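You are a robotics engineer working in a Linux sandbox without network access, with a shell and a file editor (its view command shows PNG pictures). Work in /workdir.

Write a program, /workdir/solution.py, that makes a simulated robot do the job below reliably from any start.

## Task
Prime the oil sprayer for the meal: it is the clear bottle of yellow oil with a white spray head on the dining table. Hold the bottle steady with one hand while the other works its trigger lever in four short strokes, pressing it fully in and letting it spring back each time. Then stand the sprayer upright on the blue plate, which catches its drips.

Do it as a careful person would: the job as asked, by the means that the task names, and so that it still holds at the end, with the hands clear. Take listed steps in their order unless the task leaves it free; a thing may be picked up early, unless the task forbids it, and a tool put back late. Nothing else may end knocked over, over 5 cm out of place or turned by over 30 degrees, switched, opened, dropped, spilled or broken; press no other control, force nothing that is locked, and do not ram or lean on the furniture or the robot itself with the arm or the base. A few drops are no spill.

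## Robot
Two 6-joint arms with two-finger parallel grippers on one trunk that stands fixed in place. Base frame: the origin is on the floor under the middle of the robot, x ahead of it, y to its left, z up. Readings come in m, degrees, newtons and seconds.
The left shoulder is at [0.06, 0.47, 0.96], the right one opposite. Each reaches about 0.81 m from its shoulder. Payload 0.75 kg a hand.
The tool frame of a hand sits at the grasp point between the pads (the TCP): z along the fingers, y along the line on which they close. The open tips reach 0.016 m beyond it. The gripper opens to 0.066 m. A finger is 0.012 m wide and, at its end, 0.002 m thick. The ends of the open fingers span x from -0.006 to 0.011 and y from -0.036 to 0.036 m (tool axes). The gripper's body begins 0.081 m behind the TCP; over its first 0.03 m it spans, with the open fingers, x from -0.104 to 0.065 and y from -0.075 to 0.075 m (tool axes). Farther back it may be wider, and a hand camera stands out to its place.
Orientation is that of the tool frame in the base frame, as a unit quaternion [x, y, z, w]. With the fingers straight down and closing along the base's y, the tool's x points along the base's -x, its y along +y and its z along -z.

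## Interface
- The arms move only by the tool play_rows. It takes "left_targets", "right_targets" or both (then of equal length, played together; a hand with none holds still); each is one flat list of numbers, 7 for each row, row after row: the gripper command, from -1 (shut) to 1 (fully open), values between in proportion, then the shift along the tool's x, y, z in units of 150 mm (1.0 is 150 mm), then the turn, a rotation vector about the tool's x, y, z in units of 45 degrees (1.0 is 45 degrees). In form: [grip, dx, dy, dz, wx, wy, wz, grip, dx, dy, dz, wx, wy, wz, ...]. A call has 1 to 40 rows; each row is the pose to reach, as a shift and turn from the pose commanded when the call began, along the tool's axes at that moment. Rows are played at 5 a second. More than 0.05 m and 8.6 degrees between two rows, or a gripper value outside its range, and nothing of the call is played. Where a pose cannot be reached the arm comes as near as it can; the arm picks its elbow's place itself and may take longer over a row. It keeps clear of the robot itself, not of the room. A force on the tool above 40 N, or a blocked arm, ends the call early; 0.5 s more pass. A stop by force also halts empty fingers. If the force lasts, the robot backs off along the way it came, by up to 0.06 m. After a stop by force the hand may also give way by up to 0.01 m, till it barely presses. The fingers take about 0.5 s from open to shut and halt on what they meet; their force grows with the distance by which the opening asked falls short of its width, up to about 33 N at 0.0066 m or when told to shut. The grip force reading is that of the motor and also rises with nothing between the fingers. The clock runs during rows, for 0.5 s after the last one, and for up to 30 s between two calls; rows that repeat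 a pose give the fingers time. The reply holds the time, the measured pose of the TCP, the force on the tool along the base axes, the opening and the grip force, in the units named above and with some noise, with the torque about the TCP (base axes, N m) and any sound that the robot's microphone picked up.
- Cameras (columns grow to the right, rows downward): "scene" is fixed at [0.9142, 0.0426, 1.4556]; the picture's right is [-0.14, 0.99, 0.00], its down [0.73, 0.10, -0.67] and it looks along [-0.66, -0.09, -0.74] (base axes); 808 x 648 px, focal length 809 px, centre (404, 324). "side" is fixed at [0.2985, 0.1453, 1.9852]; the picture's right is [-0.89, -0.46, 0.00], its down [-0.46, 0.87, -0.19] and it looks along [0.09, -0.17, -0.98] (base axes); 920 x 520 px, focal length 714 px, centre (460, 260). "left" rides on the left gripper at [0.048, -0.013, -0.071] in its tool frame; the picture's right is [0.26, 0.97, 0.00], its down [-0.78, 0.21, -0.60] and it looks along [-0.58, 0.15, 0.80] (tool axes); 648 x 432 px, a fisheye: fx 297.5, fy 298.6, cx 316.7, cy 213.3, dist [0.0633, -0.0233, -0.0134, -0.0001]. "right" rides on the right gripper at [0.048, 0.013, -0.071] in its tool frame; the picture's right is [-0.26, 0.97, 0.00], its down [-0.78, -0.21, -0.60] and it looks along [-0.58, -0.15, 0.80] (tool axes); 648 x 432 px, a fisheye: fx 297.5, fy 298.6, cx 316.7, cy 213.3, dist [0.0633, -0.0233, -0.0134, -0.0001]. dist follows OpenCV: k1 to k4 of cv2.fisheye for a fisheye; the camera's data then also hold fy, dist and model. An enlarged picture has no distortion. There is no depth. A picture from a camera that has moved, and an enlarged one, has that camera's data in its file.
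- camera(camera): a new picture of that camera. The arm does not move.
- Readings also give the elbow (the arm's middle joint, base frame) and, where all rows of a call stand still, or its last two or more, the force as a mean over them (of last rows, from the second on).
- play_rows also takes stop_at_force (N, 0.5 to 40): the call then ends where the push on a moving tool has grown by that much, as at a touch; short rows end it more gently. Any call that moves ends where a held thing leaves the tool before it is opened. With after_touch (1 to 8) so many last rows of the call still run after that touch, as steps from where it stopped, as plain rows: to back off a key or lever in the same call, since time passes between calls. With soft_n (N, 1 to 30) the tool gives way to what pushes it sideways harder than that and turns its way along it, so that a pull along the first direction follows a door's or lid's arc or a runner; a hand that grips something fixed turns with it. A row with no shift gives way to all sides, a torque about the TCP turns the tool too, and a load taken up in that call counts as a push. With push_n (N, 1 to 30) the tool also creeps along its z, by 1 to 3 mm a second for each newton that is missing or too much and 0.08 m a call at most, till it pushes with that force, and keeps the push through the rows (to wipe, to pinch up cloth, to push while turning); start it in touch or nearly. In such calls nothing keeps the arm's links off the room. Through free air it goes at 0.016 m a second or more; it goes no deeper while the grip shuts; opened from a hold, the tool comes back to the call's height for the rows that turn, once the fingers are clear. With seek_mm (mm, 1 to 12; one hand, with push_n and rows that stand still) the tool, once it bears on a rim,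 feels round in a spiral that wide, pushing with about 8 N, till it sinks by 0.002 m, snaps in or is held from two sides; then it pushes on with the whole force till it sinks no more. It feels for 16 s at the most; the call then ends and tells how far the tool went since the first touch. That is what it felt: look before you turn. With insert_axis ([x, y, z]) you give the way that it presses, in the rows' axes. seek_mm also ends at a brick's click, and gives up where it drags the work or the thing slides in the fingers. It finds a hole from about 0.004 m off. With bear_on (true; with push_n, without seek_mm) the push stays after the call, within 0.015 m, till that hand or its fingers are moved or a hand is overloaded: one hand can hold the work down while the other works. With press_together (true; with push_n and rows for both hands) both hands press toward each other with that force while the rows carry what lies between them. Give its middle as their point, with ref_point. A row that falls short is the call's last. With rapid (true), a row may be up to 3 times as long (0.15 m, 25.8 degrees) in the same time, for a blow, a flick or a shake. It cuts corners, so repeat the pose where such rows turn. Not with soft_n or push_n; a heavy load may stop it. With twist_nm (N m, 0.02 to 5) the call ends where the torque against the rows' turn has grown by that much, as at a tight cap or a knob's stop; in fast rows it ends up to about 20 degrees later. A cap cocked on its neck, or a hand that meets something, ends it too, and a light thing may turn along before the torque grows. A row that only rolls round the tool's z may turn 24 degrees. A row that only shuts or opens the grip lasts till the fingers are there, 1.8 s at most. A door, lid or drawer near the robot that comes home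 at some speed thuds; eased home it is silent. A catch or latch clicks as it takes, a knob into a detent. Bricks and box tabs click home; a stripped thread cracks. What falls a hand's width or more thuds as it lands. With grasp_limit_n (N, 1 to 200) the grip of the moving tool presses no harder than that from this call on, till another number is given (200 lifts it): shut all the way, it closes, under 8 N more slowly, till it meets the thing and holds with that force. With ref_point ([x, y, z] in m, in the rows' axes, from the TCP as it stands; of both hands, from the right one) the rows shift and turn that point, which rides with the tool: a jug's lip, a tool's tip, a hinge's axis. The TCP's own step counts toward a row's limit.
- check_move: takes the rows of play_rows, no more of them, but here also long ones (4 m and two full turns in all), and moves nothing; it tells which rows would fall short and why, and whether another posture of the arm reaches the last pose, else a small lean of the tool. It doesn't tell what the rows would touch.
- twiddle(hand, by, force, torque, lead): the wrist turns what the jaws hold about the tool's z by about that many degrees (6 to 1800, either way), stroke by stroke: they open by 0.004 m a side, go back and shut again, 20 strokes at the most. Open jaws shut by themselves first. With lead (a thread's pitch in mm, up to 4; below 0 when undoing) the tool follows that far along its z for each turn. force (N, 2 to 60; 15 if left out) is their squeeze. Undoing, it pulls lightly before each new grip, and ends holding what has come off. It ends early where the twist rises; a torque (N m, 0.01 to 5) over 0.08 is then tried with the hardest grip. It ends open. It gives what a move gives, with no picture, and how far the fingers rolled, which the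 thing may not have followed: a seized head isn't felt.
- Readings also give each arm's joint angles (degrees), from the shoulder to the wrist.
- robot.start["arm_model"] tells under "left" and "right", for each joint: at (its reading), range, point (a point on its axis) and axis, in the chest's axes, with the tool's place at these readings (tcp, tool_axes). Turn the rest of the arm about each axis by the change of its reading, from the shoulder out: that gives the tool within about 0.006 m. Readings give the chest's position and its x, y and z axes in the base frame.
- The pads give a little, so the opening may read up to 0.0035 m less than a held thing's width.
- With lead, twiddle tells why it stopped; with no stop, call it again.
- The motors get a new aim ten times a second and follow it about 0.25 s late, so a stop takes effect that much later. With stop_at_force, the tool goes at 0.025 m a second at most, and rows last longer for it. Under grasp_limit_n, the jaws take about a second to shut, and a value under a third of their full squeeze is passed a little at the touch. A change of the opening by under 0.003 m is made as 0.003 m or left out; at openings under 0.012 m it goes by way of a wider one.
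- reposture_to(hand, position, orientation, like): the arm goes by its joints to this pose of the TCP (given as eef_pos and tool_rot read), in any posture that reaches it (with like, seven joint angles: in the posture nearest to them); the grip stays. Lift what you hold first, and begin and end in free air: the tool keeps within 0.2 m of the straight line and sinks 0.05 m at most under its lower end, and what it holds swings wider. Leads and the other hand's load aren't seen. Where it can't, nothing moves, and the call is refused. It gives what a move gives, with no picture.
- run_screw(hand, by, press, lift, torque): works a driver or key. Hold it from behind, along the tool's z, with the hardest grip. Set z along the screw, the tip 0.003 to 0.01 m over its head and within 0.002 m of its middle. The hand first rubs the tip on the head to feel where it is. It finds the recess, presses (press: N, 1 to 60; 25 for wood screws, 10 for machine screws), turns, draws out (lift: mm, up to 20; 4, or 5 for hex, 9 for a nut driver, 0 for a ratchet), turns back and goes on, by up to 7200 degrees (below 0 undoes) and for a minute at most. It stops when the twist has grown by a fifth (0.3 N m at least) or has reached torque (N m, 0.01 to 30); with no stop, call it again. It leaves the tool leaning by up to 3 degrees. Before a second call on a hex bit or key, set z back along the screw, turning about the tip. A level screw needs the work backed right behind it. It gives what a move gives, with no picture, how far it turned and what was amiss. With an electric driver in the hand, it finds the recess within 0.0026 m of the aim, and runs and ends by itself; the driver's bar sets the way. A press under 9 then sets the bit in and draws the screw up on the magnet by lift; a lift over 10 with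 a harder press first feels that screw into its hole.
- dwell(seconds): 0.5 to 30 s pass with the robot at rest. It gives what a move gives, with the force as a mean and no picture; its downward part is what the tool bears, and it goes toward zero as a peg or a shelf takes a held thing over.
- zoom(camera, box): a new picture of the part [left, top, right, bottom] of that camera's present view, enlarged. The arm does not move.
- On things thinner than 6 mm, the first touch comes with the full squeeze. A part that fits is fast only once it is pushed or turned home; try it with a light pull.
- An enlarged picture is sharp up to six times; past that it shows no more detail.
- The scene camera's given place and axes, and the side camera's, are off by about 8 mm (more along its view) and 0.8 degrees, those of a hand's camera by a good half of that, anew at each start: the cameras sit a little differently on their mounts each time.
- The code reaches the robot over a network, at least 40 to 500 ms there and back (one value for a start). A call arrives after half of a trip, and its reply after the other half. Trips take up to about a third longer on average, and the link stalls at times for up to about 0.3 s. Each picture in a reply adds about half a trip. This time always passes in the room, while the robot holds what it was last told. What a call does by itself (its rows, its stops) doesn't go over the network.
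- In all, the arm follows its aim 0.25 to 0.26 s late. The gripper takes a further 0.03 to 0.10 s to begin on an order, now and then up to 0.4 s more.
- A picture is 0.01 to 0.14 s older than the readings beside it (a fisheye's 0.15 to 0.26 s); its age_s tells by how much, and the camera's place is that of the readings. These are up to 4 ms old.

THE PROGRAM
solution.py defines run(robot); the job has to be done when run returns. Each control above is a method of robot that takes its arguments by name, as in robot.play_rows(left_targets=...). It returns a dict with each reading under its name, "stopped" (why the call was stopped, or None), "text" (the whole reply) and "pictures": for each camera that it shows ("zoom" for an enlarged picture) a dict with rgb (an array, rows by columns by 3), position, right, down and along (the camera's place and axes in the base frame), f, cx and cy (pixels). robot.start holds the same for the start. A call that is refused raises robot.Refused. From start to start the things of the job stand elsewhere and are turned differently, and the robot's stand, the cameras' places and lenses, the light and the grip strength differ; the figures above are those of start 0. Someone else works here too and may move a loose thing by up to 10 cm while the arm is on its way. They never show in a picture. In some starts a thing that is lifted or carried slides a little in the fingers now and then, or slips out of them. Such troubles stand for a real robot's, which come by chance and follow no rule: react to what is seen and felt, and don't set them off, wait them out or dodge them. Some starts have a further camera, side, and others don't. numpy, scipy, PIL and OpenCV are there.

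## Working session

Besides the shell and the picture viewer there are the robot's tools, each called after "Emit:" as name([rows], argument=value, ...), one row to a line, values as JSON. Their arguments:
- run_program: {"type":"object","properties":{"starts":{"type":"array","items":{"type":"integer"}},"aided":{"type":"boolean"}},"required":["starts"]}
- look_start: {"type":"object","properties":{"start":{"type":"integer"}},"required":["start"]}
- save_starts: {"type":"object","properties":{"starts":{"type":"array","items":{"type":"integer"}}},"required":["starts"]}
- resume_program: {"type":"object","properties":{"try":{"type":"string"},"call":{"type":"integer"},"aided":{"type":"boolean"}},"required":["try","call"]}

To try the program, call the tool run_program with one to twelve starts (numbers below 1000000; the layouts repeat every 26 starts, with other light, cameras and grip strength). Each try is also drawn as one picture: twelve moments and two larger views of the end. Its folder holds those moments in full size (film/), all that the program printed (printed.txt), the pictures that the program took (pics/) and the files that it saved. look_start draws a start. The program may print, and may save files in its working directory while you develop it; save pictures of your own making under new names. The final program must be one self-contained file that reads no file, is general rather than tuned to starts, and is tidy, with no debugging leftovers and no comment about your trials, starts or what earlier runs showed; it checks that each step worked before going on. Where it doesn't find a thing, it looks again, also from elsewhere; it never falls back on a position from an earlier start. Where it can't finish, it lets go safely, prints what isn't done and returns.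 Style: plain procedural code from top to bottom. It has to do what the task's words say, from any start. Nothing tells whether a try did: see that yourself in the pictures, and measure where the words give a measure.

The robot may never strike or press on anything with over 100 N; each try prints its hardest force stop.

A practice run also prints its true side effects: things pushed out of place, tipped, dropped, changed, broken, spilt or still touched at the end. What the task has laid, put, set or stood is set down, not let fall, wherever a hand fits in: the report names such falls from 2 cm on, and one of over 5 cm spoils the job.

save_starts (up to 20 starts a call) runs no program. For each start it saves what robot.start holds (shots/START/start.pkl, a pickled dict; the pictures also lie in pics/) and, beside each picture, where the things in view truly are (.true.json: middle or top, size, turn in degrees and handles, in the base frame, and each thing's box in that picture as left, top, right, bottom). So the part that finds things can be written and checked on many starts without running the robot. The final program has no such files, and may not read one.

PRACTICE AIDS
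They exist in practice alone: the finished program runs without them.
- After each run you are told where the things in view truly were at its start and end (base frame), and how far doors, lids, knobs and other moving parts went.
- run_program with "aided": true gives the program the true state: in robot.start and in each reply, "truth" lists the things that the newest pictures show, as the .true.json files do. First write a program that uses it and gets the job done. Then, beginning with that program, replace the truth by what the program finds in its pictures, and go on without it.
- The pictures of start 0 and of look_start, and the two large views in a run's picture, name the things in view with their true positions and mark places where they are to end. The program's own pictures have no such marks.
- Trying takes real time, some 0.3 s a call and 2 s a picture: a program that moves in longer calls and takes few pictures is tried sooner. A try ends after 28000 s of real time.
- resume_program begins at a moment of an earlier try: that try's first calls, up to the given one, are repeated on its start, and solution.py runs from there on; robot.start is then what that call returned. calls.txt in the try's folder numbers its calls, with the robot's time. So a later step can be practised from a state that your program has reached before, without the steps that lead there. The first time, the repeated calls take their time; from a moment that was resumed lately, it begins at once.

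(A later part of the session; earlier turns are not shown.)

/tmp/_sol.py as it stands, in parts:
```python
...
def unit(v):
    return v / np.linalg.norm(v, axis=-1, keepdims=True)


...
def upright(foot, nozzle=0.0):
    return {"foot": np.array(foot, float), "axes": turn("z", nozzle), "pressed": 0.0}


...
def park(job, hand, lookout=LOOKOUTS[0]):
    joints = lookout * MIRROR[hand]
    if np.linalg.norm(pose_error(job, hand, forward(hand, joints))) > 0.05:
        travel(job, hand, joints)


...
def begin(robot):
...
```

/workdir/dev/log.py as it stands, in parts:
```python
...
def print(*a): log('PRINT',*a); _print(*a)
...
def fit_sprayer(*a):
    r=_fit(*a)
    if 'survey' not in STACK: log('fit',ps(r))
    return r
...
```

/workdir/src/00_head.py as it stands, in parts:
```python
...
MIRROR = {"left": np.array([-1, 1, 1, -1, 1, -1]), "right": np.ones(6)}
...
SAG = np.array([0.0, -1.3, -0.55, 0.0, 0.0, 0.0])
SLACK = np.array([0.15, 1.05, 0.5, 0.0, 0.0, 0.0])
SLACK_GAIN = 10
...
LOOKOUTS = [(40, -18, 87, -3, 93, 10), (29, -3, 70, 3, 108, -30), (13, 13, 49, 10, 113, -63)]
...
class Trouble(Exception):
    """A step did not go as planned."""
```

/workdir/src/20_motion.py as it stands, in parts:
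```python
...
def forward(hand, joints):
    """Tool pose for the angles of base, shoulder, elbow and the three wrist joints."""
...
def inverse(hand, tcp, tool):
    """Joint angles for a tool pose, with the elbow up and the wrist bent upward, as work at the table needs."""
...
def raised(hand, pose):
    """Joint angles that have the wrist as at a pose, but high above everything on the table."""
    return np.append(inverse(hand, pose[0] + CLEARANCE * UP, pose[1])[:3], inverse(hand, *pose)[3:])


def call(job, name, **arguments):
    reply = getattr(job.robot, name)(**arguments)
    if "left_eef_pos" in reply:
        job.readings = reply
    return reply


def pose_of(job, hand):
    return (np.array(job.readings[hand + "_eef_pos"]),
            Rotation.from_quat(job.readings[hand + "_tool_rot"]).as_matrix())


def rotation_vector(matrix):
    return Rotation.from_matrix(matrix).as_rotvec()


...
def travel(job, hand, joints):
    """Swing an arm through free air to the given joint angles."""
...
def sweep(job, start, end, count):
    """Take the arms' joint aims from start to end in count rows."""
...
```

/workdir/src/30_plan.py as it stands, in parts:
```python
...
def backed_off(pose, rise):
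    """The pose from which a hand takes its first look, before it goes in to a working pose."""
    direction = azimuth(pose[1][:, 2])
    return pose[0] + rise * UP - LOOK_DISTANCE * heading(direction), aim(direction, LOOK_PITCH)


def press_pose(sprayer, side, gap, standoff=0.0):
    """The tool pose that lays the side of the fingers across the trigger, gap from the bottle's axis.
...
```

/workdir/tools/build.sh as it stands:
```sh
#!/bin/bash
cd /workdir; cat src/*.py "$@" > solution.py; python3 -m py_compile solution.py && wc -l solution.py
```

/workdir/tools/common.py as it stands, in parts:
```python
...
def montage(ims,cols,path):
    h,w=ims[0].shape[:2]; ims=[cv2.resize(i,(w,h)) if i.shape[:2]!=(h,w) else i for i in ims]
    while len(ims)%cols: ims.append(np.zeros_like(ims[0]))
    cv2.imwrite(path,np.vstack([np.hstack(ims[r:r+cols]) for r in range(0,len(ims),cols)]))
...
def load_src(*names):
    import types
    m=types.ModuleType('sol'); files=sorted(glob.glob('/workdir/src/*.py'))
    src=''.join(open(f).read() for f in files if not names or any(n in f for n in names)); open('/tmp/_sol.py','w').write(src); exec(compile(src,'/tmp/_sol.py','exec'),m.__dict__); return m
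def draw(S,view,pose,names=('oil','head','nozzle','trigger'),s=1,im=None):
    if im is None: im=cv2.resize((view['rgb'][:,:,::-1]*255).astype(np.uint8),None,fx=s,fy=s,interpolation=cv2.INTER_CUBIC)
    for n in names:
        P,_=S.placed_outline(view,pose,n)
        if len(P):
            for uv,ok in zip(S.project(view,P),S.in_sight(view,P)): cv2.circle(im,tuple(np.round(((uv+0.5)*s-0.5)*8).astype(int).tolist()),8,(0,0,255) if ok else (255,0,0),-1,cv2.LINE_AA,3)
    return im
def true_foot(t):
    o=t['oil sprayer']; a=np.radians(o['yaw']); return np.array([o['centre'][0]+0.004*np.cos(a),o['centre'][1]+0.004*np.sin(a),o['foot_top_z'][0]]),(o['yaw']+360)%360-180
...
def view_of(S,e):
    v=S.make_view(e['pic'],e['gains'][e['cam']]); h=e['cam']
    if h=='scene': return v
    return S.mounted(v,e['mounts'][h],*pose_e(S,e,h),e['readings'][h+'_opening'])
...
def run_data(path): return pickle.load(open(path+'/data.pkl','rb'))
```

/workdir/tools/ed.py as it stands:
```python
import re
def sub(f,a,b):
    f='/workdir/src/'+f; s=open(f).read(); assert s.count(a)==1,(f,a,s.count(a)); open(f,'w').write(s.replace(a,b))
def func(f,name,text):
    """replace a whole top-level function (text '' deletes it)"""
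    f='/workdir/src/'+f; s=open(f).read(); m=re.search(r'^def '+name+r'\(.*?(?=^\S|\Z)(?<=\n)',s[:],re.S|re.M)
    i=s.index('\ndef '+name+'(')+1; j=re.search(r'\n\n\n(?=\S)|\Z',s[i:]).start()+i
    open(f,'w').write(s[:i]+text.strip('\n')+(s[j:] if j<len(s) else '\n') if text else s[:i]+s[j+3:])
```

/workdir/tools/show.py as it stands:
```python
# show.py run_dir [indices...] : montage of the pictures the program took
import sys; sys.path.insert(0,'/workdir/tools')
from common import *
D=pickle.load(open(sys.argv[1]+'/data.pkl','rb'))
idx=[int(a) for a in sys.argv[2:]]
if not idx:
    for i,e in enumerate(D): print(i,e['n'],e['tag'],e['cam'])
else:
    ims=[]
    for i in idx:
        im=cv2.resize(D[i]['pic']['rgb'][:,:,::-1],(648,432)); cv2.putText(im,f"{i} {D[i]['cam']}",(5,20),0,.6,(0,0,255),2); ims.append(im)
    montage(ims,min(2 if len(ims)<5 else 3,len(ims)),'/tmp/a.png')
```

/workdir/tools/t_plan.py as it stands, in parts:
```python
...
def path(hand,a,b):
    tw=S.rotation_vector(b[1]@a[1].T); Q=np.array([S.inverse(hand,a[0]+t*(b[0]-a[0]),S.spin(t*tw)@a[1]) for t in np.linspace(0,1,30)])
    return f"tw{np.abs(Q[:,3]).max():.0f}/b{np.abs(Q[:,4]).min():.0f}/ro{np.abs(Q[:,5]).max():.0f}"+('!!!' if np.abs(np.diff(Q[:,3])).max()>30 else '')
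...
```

```bash
cd /workdir; cat > tools/refit.py <<'EOF'
# refit.py run idx [run idx ...]: draw the fit from the true pose (shifted by the search) on hand pictures
import sys; sys.path.insert(0,'/workdir/tools')
from common import *
S=load_src(); ims=[]
a=sys.argv[1:]
for r,i in zip(a[::2],a[1::2]):
    e=run_data('/workdir/runs/'+r)[int(i)]; v=view_of(S,e); f,nz=true_foot(e['truth'])
    p=S.fit_sprayer(v,S.upright(f,nz),0.06); print(r,i,e['tag'],np.round(p['foot']-f,3),np.round(np.degrees(p['axes'][:2,2]),1),p['quality'],e['mounts'][e['cam']]['quality'])
    ims.append(draw(S,v,p))
montage(ims,min(3,len(ims)),'/tmp/a.png')
EOF
python3 tools/refit.py 017_start13 -1 017_start18 -1; cp /tmp/a.png /tmp/b.png; python3 tools/show.py runs/017_start8 | tail -12; python3 tools/show.py runs/017_start8 -9 -8 -6 -5 -4 -3
```

```text
017_start13 -1 grasp [ 0.027 -0.017 -0.016] [-6.6  6.4] {'oil': 0.4849507510662079, 'head': 0.3572346866130829} 0.9621731042861938
017_start18 -1 grasp [-0.003  0.001  0.004] [ 0.  -1.2] {'oil': 0.6169509291648865, 'head': 0.4594230651855469} 0.8724520206451416
8 21 grasp right
9 28 prime/approach_trigger left
10 30 prime/approach_trigger left
11 32 prime/approach_trigger left
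12 36 prime right
13 38 prime right
14 40 prime right
15 42 prime right
16 44 prime right
17 46 prime right
18 48 prime right
19 50 prime right
```

View /tmp/b.png

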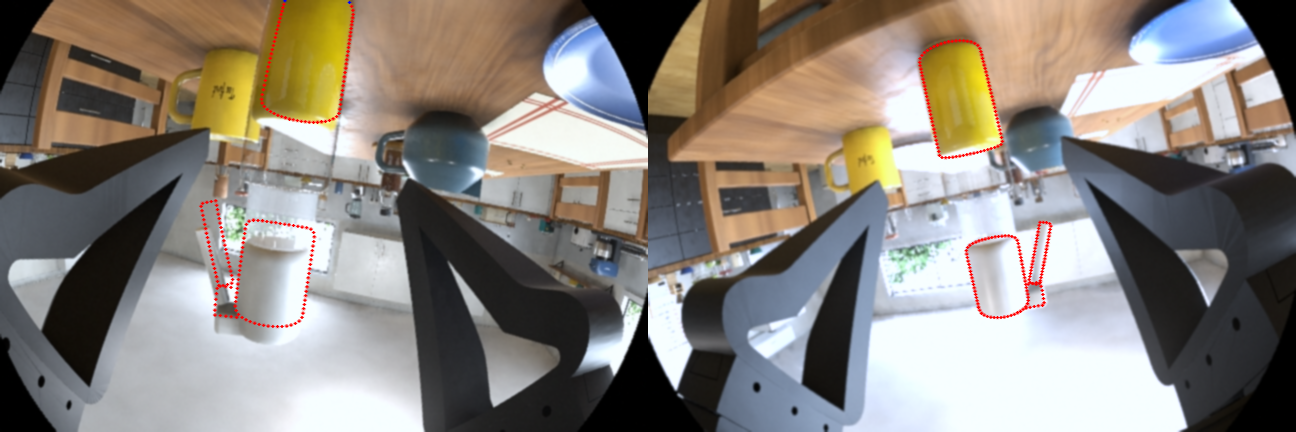

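View /tmp/a.png

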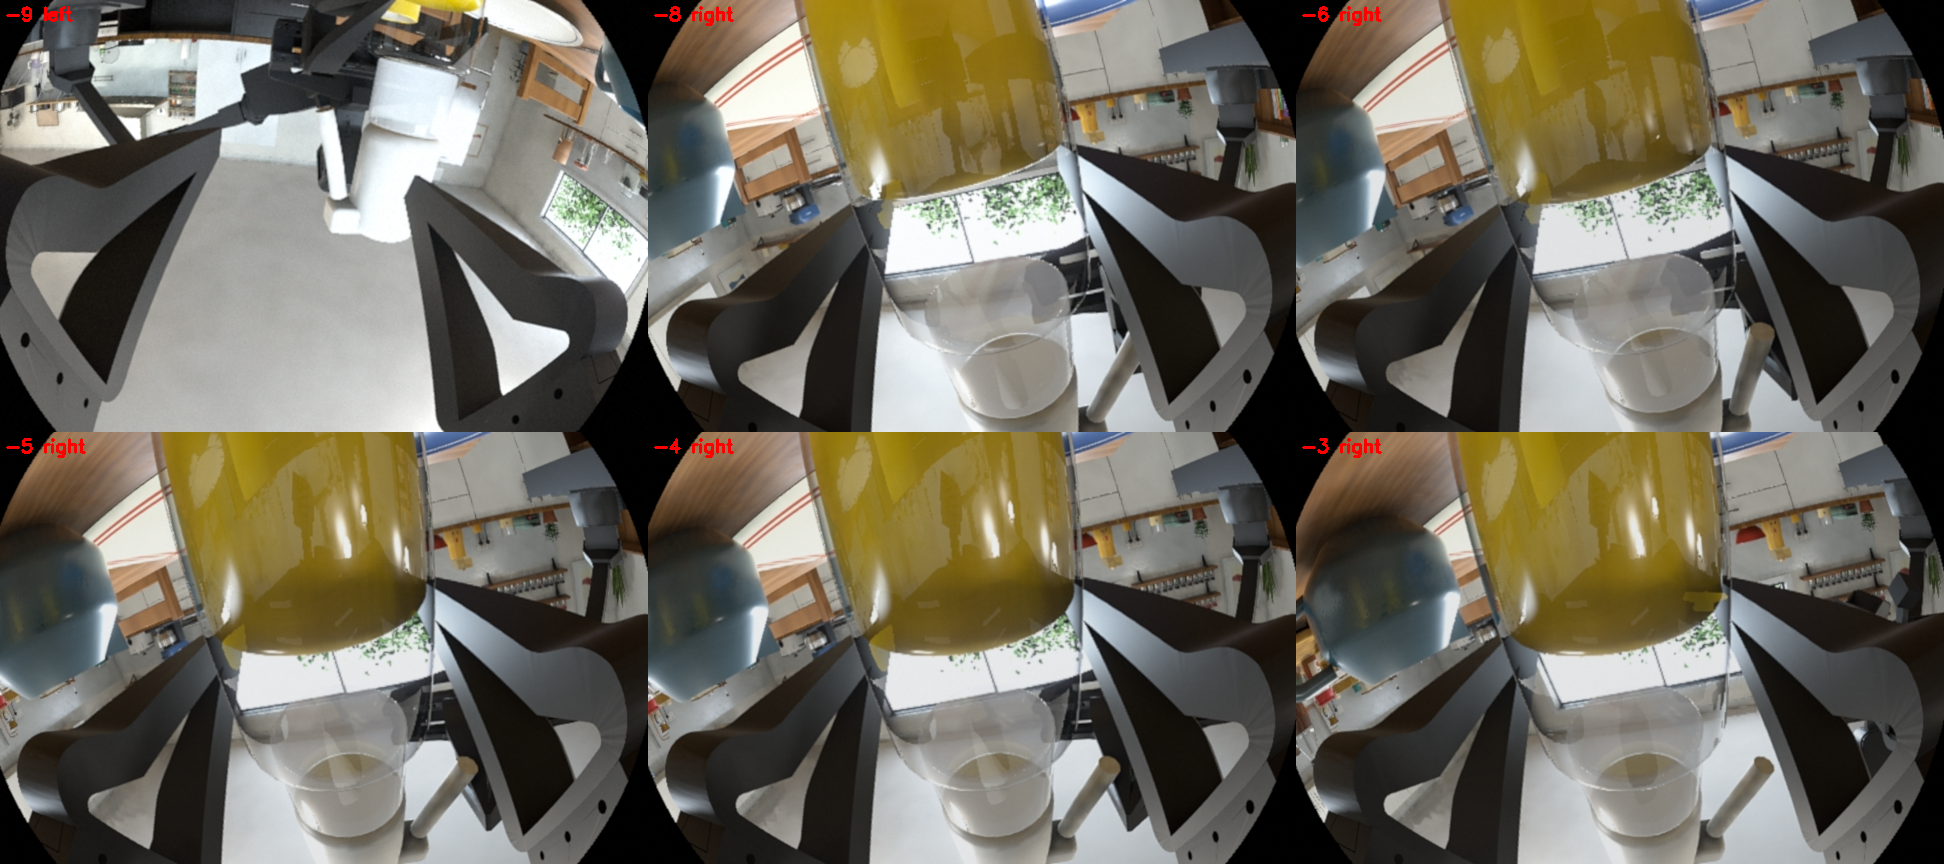

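```bash
cd /workdir
cat > dev/x5.py <<'EOF'

def jac(hand,q):
    p,R=forward(hand,q); J=[]
    for s in 1e-4*np.eye(6):
        a,b=forward(hand,q+np.degrees(s)); J.append(np.append(a-p,rotation_vector(b@R.T))/1e-4)
    return np.array(J)
def run(robot):
    import pickle
    job=begin(robot); out=[]
    for h,q0 in (('left',[-30,25,70,60,-45,-50]),('right',[30,5,100,-40,-50,30])):
        q0=np.array(q0,float)
        park(job,h); travel(job,h,q0)
        now=q0+SAG+job.slack[h]
        def rec(tag):
            q=inverse(h,*pose_of(job,h)); w=np.append(job.readings[h+'_force'],job.readings[h+'_wrist_torque'])
            out.append((h,tag,now.copy(),q,jac(h,q)@w,job.readings['t']))
        rec('start')
        base=q0+SAG
        for j in range(6):
            a=[.3,.8,.5,.5,.5,1.5][j]
            for k in (0,1,-1,3,2,1,0,-3,-2,-1,0):
                new=base.copy(); new[j]+=k*a
                sweep(job,{h:now},{h:new},2); now=new; rec(j)
        park(job,h)
    pickle.dump(out,open('data.pkl','wb'))
EOF
tools/build.sh dev/x5.py
```

```text
1050 solution.py
```

Emit:
run_program(starts=[0,3,8], aided=true)

```text
start 0: the program crashed; ended at 3 s after 2 calls; force stops 0; side effects: none; picture: runs/018_start0/film.png
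truly, at the start (base frame, m): oil sprayer middle [0.487, -0.123, 0.87], turned -35.0 degrees; oil sprayer trigger middle [0.456, -0.101, 0.943], turned to -0.0 degrees (shut 0.0, open 20.0); side plate middle [0.51, 0.07, 0.761], turned 90.0 degrees
truly, at the end (base frame, m): oil sprayer middle [0.487, -0.123, 0.87], turned -35.0 degrees; oil sprayer trigger middle [0.456, -0.101, 0.943], turned to -0.0 degrees (shut 0.0, open 20.0); side plate middle [0.51, 0.07, 0.761], turned 90.0 degrees
truly, parts that move: oil sprayer trigger turns from 0 (shut) to 20 (open) degrees: -0 at the start, -0 to -0 on the way, -0 at the end
Traceback (most recent call last):
  File "solution.py", line 1037, in run
    park(job,h); travel(job,h,q0)
                 ~~~~~~^^^^^^^^^^
  File "solution.py", line 574, in travel
    reply = call(job, "reposture_to", hand=hand, position=tcp.tolist(), like=like.tolist(),
  File "solution.py", line 548, in call
    reply = getattr(job.robot, name)(**arguments)
Refused: it found no way there; nothing moved

start 3: the program crashed; ended at 3 s after 2 calls; force stops 0; side effects: none; picture: runs/018_start3/film.png
truly, at the start (base frame, m): oil sprayer middle [0.635, -0.182, 0.87], turned -91.0 degrees; oil sprayer trigger middle [0.636, -0.145, 0.943], turned to -0.0 degrees (shut 0.0, open 20.0); side plate middle [0.494, 0.074, 0.761], turned -5.0 degrees; mug middle [0.624, -0.317, 0.798], turned -110.0 degrees
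truly, at the end (base frame, m): oil sprayer middle [0.635, -0.182, 0.87], turned -91.0 degrees; oil sprayer trigger middle [0.636, -0.145, 0.943], turned to -0.0 degrees (shut 0.0, open 20.0); side plate middle [0.494, 0.074, 0.761], turned -5.0 degrees; mug middle [0.624, -0.317, 0.798], turned -110.0 degrees
truly, parts that move: oil sprayer trigger turns from 0 (shut) to 20 (open) degrees: -0 at the start, -0 to -0 on the way, -0 at the end
Traceback (most recent call last):
  File "solution.py", line 1037, in run
    park(job,h); travel(job,h,q0)
                 ~~~~~~^^^^^^^^^^
  File "solution.py", line 574, in travel
    reply = call(job, "reposture_to", hand=hand, position=tcp.tolist(), like=like.tolist(),
  File "solution.py", line 548, in call
    reply = getattr(job.robot, name)(**arguments)
Refused: it found no way there; nothing moved

start 8: the program crashed; ended at 3 s after 2 calls; force stops 0; side effects: none; picture: runs/018_start8/film.png
truly, at the start (base frame, m): oil sprayer middle [0.604, -0.129, 0.87], turned -47.0 degrees; oil sprayer trigger middle [0.579, -0.102, 0.943], turned to -0.0 degrees (shut 0.0, open 20.0); side plate middle [0.51, 0.12, 0.761], turned 90.0 degrees; mug middle [0.624, -0.317, 0.798], turned -110.0 degrees
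truly, at the end (base frame, m): oil sprayer middle [0.604, -0.129, 0.87], turned -47.0 degrees; oil sprayer trigger middle [0.579, -0.102, 0.943], turned to -0.0 degrees (shut 0.0, open 20.0); side plate middle [0.51, 0.12, 0.761], turned 90.0 degrees; mug middle [0.624, -0.317, 0.798], turned -110.0 degrees
truly, parts that move: oil sprayer trigger turns from 0 (shut) to 20 (open) degrees: -0 at the start, -0 to -0 on the way, -0 at the end
Traceback (most recent call last):
  File "solution.py", line 1037, in run
    park(job,h); travel(job,h,q0)
                 ~~~~~~^^^^^^^^^^
  File "solution.py", line 574, in travel
    reply = call(job, "reposture_to", hand=hand, position=tcp.tolist(), like=like.tolist(),
  File "solution.py", line 548, in call
    reply = getattr(job.robot, name)(**arguments)
Refused: it found no way there; nothing moved
```

```bash
cd /workdir; python3 - <<'EOF'
import sys; sys.path.insert(0,'tools')
from common import *
S=load_src()
np.set_printoptions(suppress=True,precision=3)
def chk(h,a,b):
    a,b=np.array(a,float),np.array(b,float)
    P=np.array([S.forward(h,a+t*(b-a))[0] for t in np.linspace(0,1,21)])
    d=S.unit(P[-1]-P[0]); off=P-P[0]; dev=np.linalg.norm(off-np.outer(off@d,d),axis=1).max()
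    print(h,b,'dev',round(dev,3),'sink',round(min(P[0,2],P[-1,2])-P[:,2].min(),3),P[0],P[-1])
pk=np.array(S.LOOKOUTS[0])
chk('left',pk*S.MIRROR['left'],[-30,25,70,60,-45,-50])
chk('left',pk*S.MIRROR['left'],[-29.6,19.4,74.1,101.9,-43.9,-73.6])
chk('left',pk*S.MIRROR['left'],[-64,17.9,86,-87,-36.5,60.5])
chk('right',pk,[79.9,10.1,97.6,108.7,-65,-48.7])
h='left'; pr=S.backed_off(S.press_pose(S.upright([.49,-.087,.784],162),1,.072),-.03); chk(h,pk*S.MIRROR[h],S.raised(h,pr))
EOF
```

```text
left [-30.  25.  70.  60. -45. -50.] dev 0.102 sink 0.0 [0.301 0.281 1.181] [0.542 0.05  1.239]
left [-29.6  19.4  74.1 101.9 -43.9 -73.6] dev 0.172 sink 0.0 [0.301 0.281 1.181] [0.513 0.057 1.167]
left [-64.   17.9  86.  -87.  -36.5  60.5] dev 0.115 sink 0.0 [0.301 0.281 1.181] [ 0.429 -0.015  1.122]
right [ 79.9  10.1  97.6 108.7 -65.  -48.7] dev 0.188 sink 0.0 [ 0.301 -0.281  1.181] [ 0.31  -0.047  1.073]
left [-30.234  18.286  76.307 105.923 -54.712 -69.275] dev 0.198 sink 0.0 [0.301 0.281 1.181] [0.466 0.052 1.148]
```

```bash
cd /workdir; cat > dev/x6.py <<'EOF'

def run(robot):
    np.set_printoptions(suppress=True,linewidth=200)
    job=begin(robot)
    pk=np.array(LOOKOUTS[0],float)
    def attempt(h,q):
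        try: travel(job,h,np.array(q,float)); print('ok ',h,np.round(q),job.readings[h+'_joint angles'],job.readings['t']); return True
        except robot.Refused as e: print('REF',h,np.round(q),e); return False
    park(job,'left'); park(job,'right')
    h='left'; a=pk*MIRROR[h]
    for q in ([-30,25,70,60,-45,-50],[-30.2,18.3,76.3,105.9,-54.7,-69.3],[-30,10,85,10,-40,-10]):
        q=np.array(q,float)
        if not attempt(h,q):
            for t in (.25,.5,.75,1): attempt(h,a+t*(q-a))
        if not attempt(h,a):
            for t in (.75,.5,.25,0): attempt(h,a+t*(q-a))
EOF
tools/build.sh dev/x6.py
```

```text
1041 solution.py
```

Emit:
run_program(starts=[0], aided=true)

```text
start 0: the program ran to its end; ended at 30 s after 16 calls; force stops 0; side effects: none; picture: runs/019_start0/film.png
truly, at the start (base frame, m): oil sprayer middle [0.487, -0.123, 0.87], turned -35.0 degrees; oil sprayer trigger middle [0.456, -0.101, 0.943], turned to -0.0 degrees (shut 0.0, open 20.0); side plate middle [0.51, 0.07, 0.761], turned 90.0 degrees
truly, at the end (base frame, m): oil sprayer middle [0.487, -0.123, 0.87], turned -35.0 degrees; oil sprayer trigger middle [0.456, -0.101, 0.943], turned to -0.0 degrees (shut 0.0, open 20.0); side plate middle [0.51, 0.07, 0.761], turned 90.0 degrees
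truly, parts that move: oil sprayer trigger turns from 0 (shut) to 20 (open) degrees: -0 at the start, -0 to -0 on the way, -0 at the end
REF left [-30.  25.  70.  60. -45. -50.] it found no way there; nothing moved
ok  left [-38.  -7.  83.  17.  58. -20.] [37.5, -7.6, 0.0, 82.9, -17.0, 58.7, 19.9] 5.2
ok  left [-35.   4.  78.  32.  24. -30.] [35.0, 3.5, 0.0, 78.1, -30.7, 24.9, 29.3] 6.7
ok  left [-32.  14.  74.  46. -10. -40.] [32.5, 14.3, 0.0, 74.0, -45.6, -10.1, 39.9] 8.2
ok  left [-30.  25.  70.  60. -45. -50.] [30.2, 25.1, 0.0, 69.8, -59.8, -44.2, 49.7] 9.7
ok  left [-40. -18.  87.   3.  93. -10.] [40.0, -18.8, 0.0, 86.7, -3.1, 92.8, 10.3] 13.2
ok  left [-30.  18.  76. 106. -55. -69.] [30.3, 18.2, 0.0, 76.0, -106.3, -54.1, 69.1] 16.9
ok  left [-40. -18.  87.   3.  93. -10.] [40.0, -18.9, 0.0, 86.9, -3.1, 92.6, 10.0] 20.6
REF left [-30.  10.  85.  10. -40. -10.] it found no way there; nothing moved
ok  left [-38. -11.  86.   5.  60. -10.] [37.6, -11.3, 0.0, 86.5, -4.7, 59.9, 10.0] 22.2
ok  left [-35.  -4.  86.   6.  26. -10.] [35.0, -4.0, 0.0, 85.6, -5.9, 27.3, 9.6] 23.7
ok  left [-32.   3.  86.   8.  -7. -10.] [32.5, 2.9, 0.0, 85.1, -9.2, -5.9, 10.9] 25.1
ok  left [-30.  10.  85.  10. -40. -10.] [30.0, 10.0, 0.0, 84.7, -10.0, -39.1, 10.1] 26.6
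ok  left [-40. -18.  87.   3.  93. -10.] [40.0, -18.8, 0.0, 86.8, -3.1, 92.7, 10.0] 30.0
```

```bash
cd /workdir; python3 - <<'EOF'
import sys; sys.path.insert(0,'/workdir/tools')
from ed import *
func('20_motion.py','travel','''
def travel(job, hand, joints, halvings=2):
    """Swing an arm through free air to the given joint angles, in shorter legs if one is refused."""
    slack = np.clip(SLACK_GAIN * (joints - inverse(hand, *pose_of(job, hand))), -SLACK, SLACK)
    tcp, tool = forward(hand, joints + SAG + slack)
    try:
        reply = call(job, "reposture_to", hand=hand, position=tcp.tolist(),
                     orientation=Rotation.from_matrix(tool).as_quat().tolist(),
                     like=np.insert(joints * MIRROR[hand], 2, 0).tolist())
    except job.robot.Refused as refusal:
        if not halvings:
            raise Trouble(f"the {hand} arm finds no way: {refusal}") from refusal
        halfway = (np.delete(job.readings[hand + "_joint angles"], 2) * MIRROR[hand] + joints) / 2
        for leg in (halfway, joints):
            travel(job, hand, leg, halvings - 1)
        return
    job.slack[hand] = slack
    if reply["stopped"]:
        raise Trouble(f"the {hand} arm was stopped on its way: {reply['stopped']}")
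''')
EOF
tools/build.sh dev/x5.py
```

```text
1058 solution.py
```

Emit:
run_program(starts=[0,3,8], aided=true)

```text
start 0: the program ran to its end; ended at 157 s after 146 calls; force stops 0; side effects: none; picture: runs/020_start0/film.png
truly, at the start (base frame, m): oil sprayer middle [0.487, -0.123, 0.87], turned -35.0 degrees; oil sprayer trigger middle [0.456, -0.101, 0.943], turned to -0.0 degrees (shut 0.0, open 20.0); side plate middle [0.51, 0.07, 0.761], turned 90.0 degrees
truly, at the end (base frame, m): oil sprayer middle [0.487, -0.123, 0.87], turned -35.0 degrees; oil sprayer trigger middle [0.456, -0.101, 0.943], turned to -0.0 degrees (shut 0.0, open 20.0); side plate middle [0.51, 0.07, 0.761], turned 90.0 degrees
truly, parts that move: oil sprayer trigger turns from 0 (shut) to 20 (open) degrees: -0 at the start, -0 to -0 on the way, -0 at the end

start 3: the program ran to its end; ended at 198 s after 146 calls; force stops 0; side effects: none; picture: runs/020_start3/film.png
truly, at the start (base frame, m): oil sprayer middle [0.635, -0.182, 0.87], turned -91.0 degrees; oil sprayer trigger middle [0.636, -0.145, 0.943], turned to -0.0 degrees (shut 0.0, open 20.0); side plate middle [0.494, 0.074, 0.761], turned -5.0 degrees; mug middle [0.624, -0.317, 0.798], turned -110.0 degrees
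truly, at the end (base frame, m): oil sprayer middle [0.635, -0.182, 0.87], turned -91.0 degrees; oil sprayer trigger middle [0.636, -0.145, 0.943], turned to -0.0 degrees (shut 0.0, open 20.0); side plate middle [0.494, 0.074, 0.761], turned -5.0 degrees
truly, parts that move: oil sprayer trigger turns from 0 (shut) to 20 (open) degrees: -0 at the start, -0 to -0 on the way, -0 at the end

start 8: the program ran to its end; ended at 174 s after 146 calls; force stops 0; side effects: none; picture: runs/020_start8/film.png
truly, at the start (base frame, m): oil sprayer middle [0.604, -0.129, 0.87], turned -47.0 degrees; oil sprayer trigger middle [0.579, -0.102, 0.943], turned to -0.0 degrees (shut 0.0, open 20.0); side plate middle [0.51, 0.12, 0.761], turned 90.0 degrees; mug middle [0.624, -0.317, 0.798], turned -110.0 degrees
truly, at the end (base frame, m): oil sprayer middle [0.604, -0.129, 0.87], turned -47.0 degrees; oil sprayer trigger middle [0.579, -0.102, 0.943], turned to -0.0 degrees (shut 0.0, open 20.0); side plate middle [0.51, 0.12, 0.761], turned 90.0 degrees
truly, parts that move: oil sprayer trigger turns from 0 (shut) to 20 (open) degrees: -0 at the start, -0 to -0 on the way, -0 at the end
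```

```bash
cd /workdir; python3 - <<'EOF'
import pickle,numpy as np
np.set_printoptions(suppress=True,precision=2,linewidth=200)
for s in (0,3,8):
    D=pickle.load(open(f'runs/020_start{s}/data.pkl','rb'))
    for h in ('left','right'):
        line=f'{s} {h[0]} '
        for j in range(6):
            R=[d for d in D if d[0]==h and d[1]==j]
            lag=np.array([d[2][j]-d[3][j] for d in R]); tau=-np.array([d[4][j] for d in R])
            k,b=np.polyfit(lag,tau,1)
            line+=f'| K{k:.2f} lag0 {-b/k:+.2f} tau {tau.min():.2f}..{tau.max():.2f} r{np.std(tau-k*lag-b):.2f} '
            if s==0 and h=='left' and j<3: print(j,'cmd',np.array([d[2][j] for d in R])-R[0][2][j],'q',np.array([d[3][j] for d in R])-R[0][3][j],'tau',tau)
        print(line)
EOF
```

```text
0 cmd [ 0.   0.3 -0.3  0.9  0.6  0.3  0.  -0.9 -0.6 -0.3  0. ] q [ 0.    0.25 -0.21  0.68  0.62  0.4   0.16 -0.78 -0.69 -0.56 -0.24] tau [-0.06  0.16 -2.42 -0.47 -2.26 -0.18 -0.41 -0.68  0.51 -1.87  2.16]
1 cmd [ 0.   0.8 -0.8  2.4  1.6  0.8  0.  -2.4 -1.6 -0.8  0. ] q [ 0.    0.02 -0.04  1.42  1.41  1.4   1.24 -1.38 -1.47 -1.45 -1.4 ] tau [-0.93  1.11 -2.91  2.46  0.17 -3.11 -5.26 -5.17 -2.57 -0.41  2.43]
2 cmd [ 0.   0.5 -0.5  1.5  1.   0.5  0.  -1.5 -1.  -0.5  0. ] q [ 0.    0.19  0.07  1.19  1.24  0.84  0.5  -0.85 -0.98 -1.1  -0.81] tau [ 2.39  1.89 -1.39  2.29 -1.38 -1.31 -1.33 -1.51  1.09 -0.04  2.53]
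0 l | K2.64 lag0 +0.19 tau -2.42..2.16 r1.20 | K3.05 lag0 -0.94 tau -5.26..2.46 r0.67 | K2.79 lag0 -0.79 tau -1.51..2.53 r1.06 | K1.20 lag0 -0.54 tau -0.68..0.65 r0.22 | K1.10 lag0 -0.15 tau -0.96..1.14 r0.68 | K0.16 lag0 +0.20 tau -0.20..0.14 r0.06 
0 r | K0.71 lag0 -0.70 tau -0.28..1.37 r0.52 | K3.25 lag0 -0.90 tau -4.43..2.81 r0.49 | K3.76 lag0 -0.47 tau -1.82..2.54 r0.43 | K0.41 lag0 +0.76 tau -0.52..0.11 r0.16 | K0.49 lag0 -0.76 tau -0.07..0.90 r0.27 | K0.03 lag0 +0.95 tau -0.10..0.05 r0.05 
3 l | K2.76 lag0 +0.14 tau -2.18..1.43 r0.89 | K3.01 lag0 -1.09 tau -4.79..2.86 r0.40 | K2.76 lag0 -0.62 tau -2.23..2.36 r0.99 | K0.39 lag0 -0.55 tau -0.64..0.57 r0.29 | K1.95 lag0 -0.32 tau -0.52..1.31 r0.43 | K0.14 lag0 +0.59 tau -0.20..0.06 r0.07 
3 r | K1.49 lag0 +0.06 tau -0.85..1.13 r0.62 | K3.38 lag0 -0.78 tau -4.91..2.85 r0.42 | K3.57 lag0 -0.54 tau -1.47..2.56 r0.48 | K0.30 lag0 +1.05 tau -0.52..0.30 r0.20 | K0.26 lag0 -1.43 tau -0.01..0.73 r0.21 | K0.13 lag0 -0.03 tau -0.12..0.10 r0.06 
8 l | K4.67 lag0 -0.01 tau -2.04..2.09 r0.85 | K3.11 lag0 -1.12 tau -5.34..2.72 r0.74 | K5.23 lag0 -0.48 tau -1.67..2.78 r0.84 | K0.37 lag0 -0.40 tau -0.45..0.45 r0.22 | K1.71 lag0 -0.68 tau -0.53..2.22 r0.60 | K0.15 lag0 +0.13 tau -0.15..0.12 r0.07 
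8 r | K3.71 lag0 -0.05 tau -0.82..1.03 r0.35 | K3.33 lag0 -0.75 tau -5.10..2.96 r0.39 | K3.44 lag0 -0.43 tau -1.82..2.62 r0.72 | K0.05 lag0 +5.77 tau -0.52..-0.04 r0.14 | K0.24 lag0 -1.79 tau -0.04..0.81 r0.25 | K0.12 lag0 -0.05 tau -0.08..0.10 r0.04 
```

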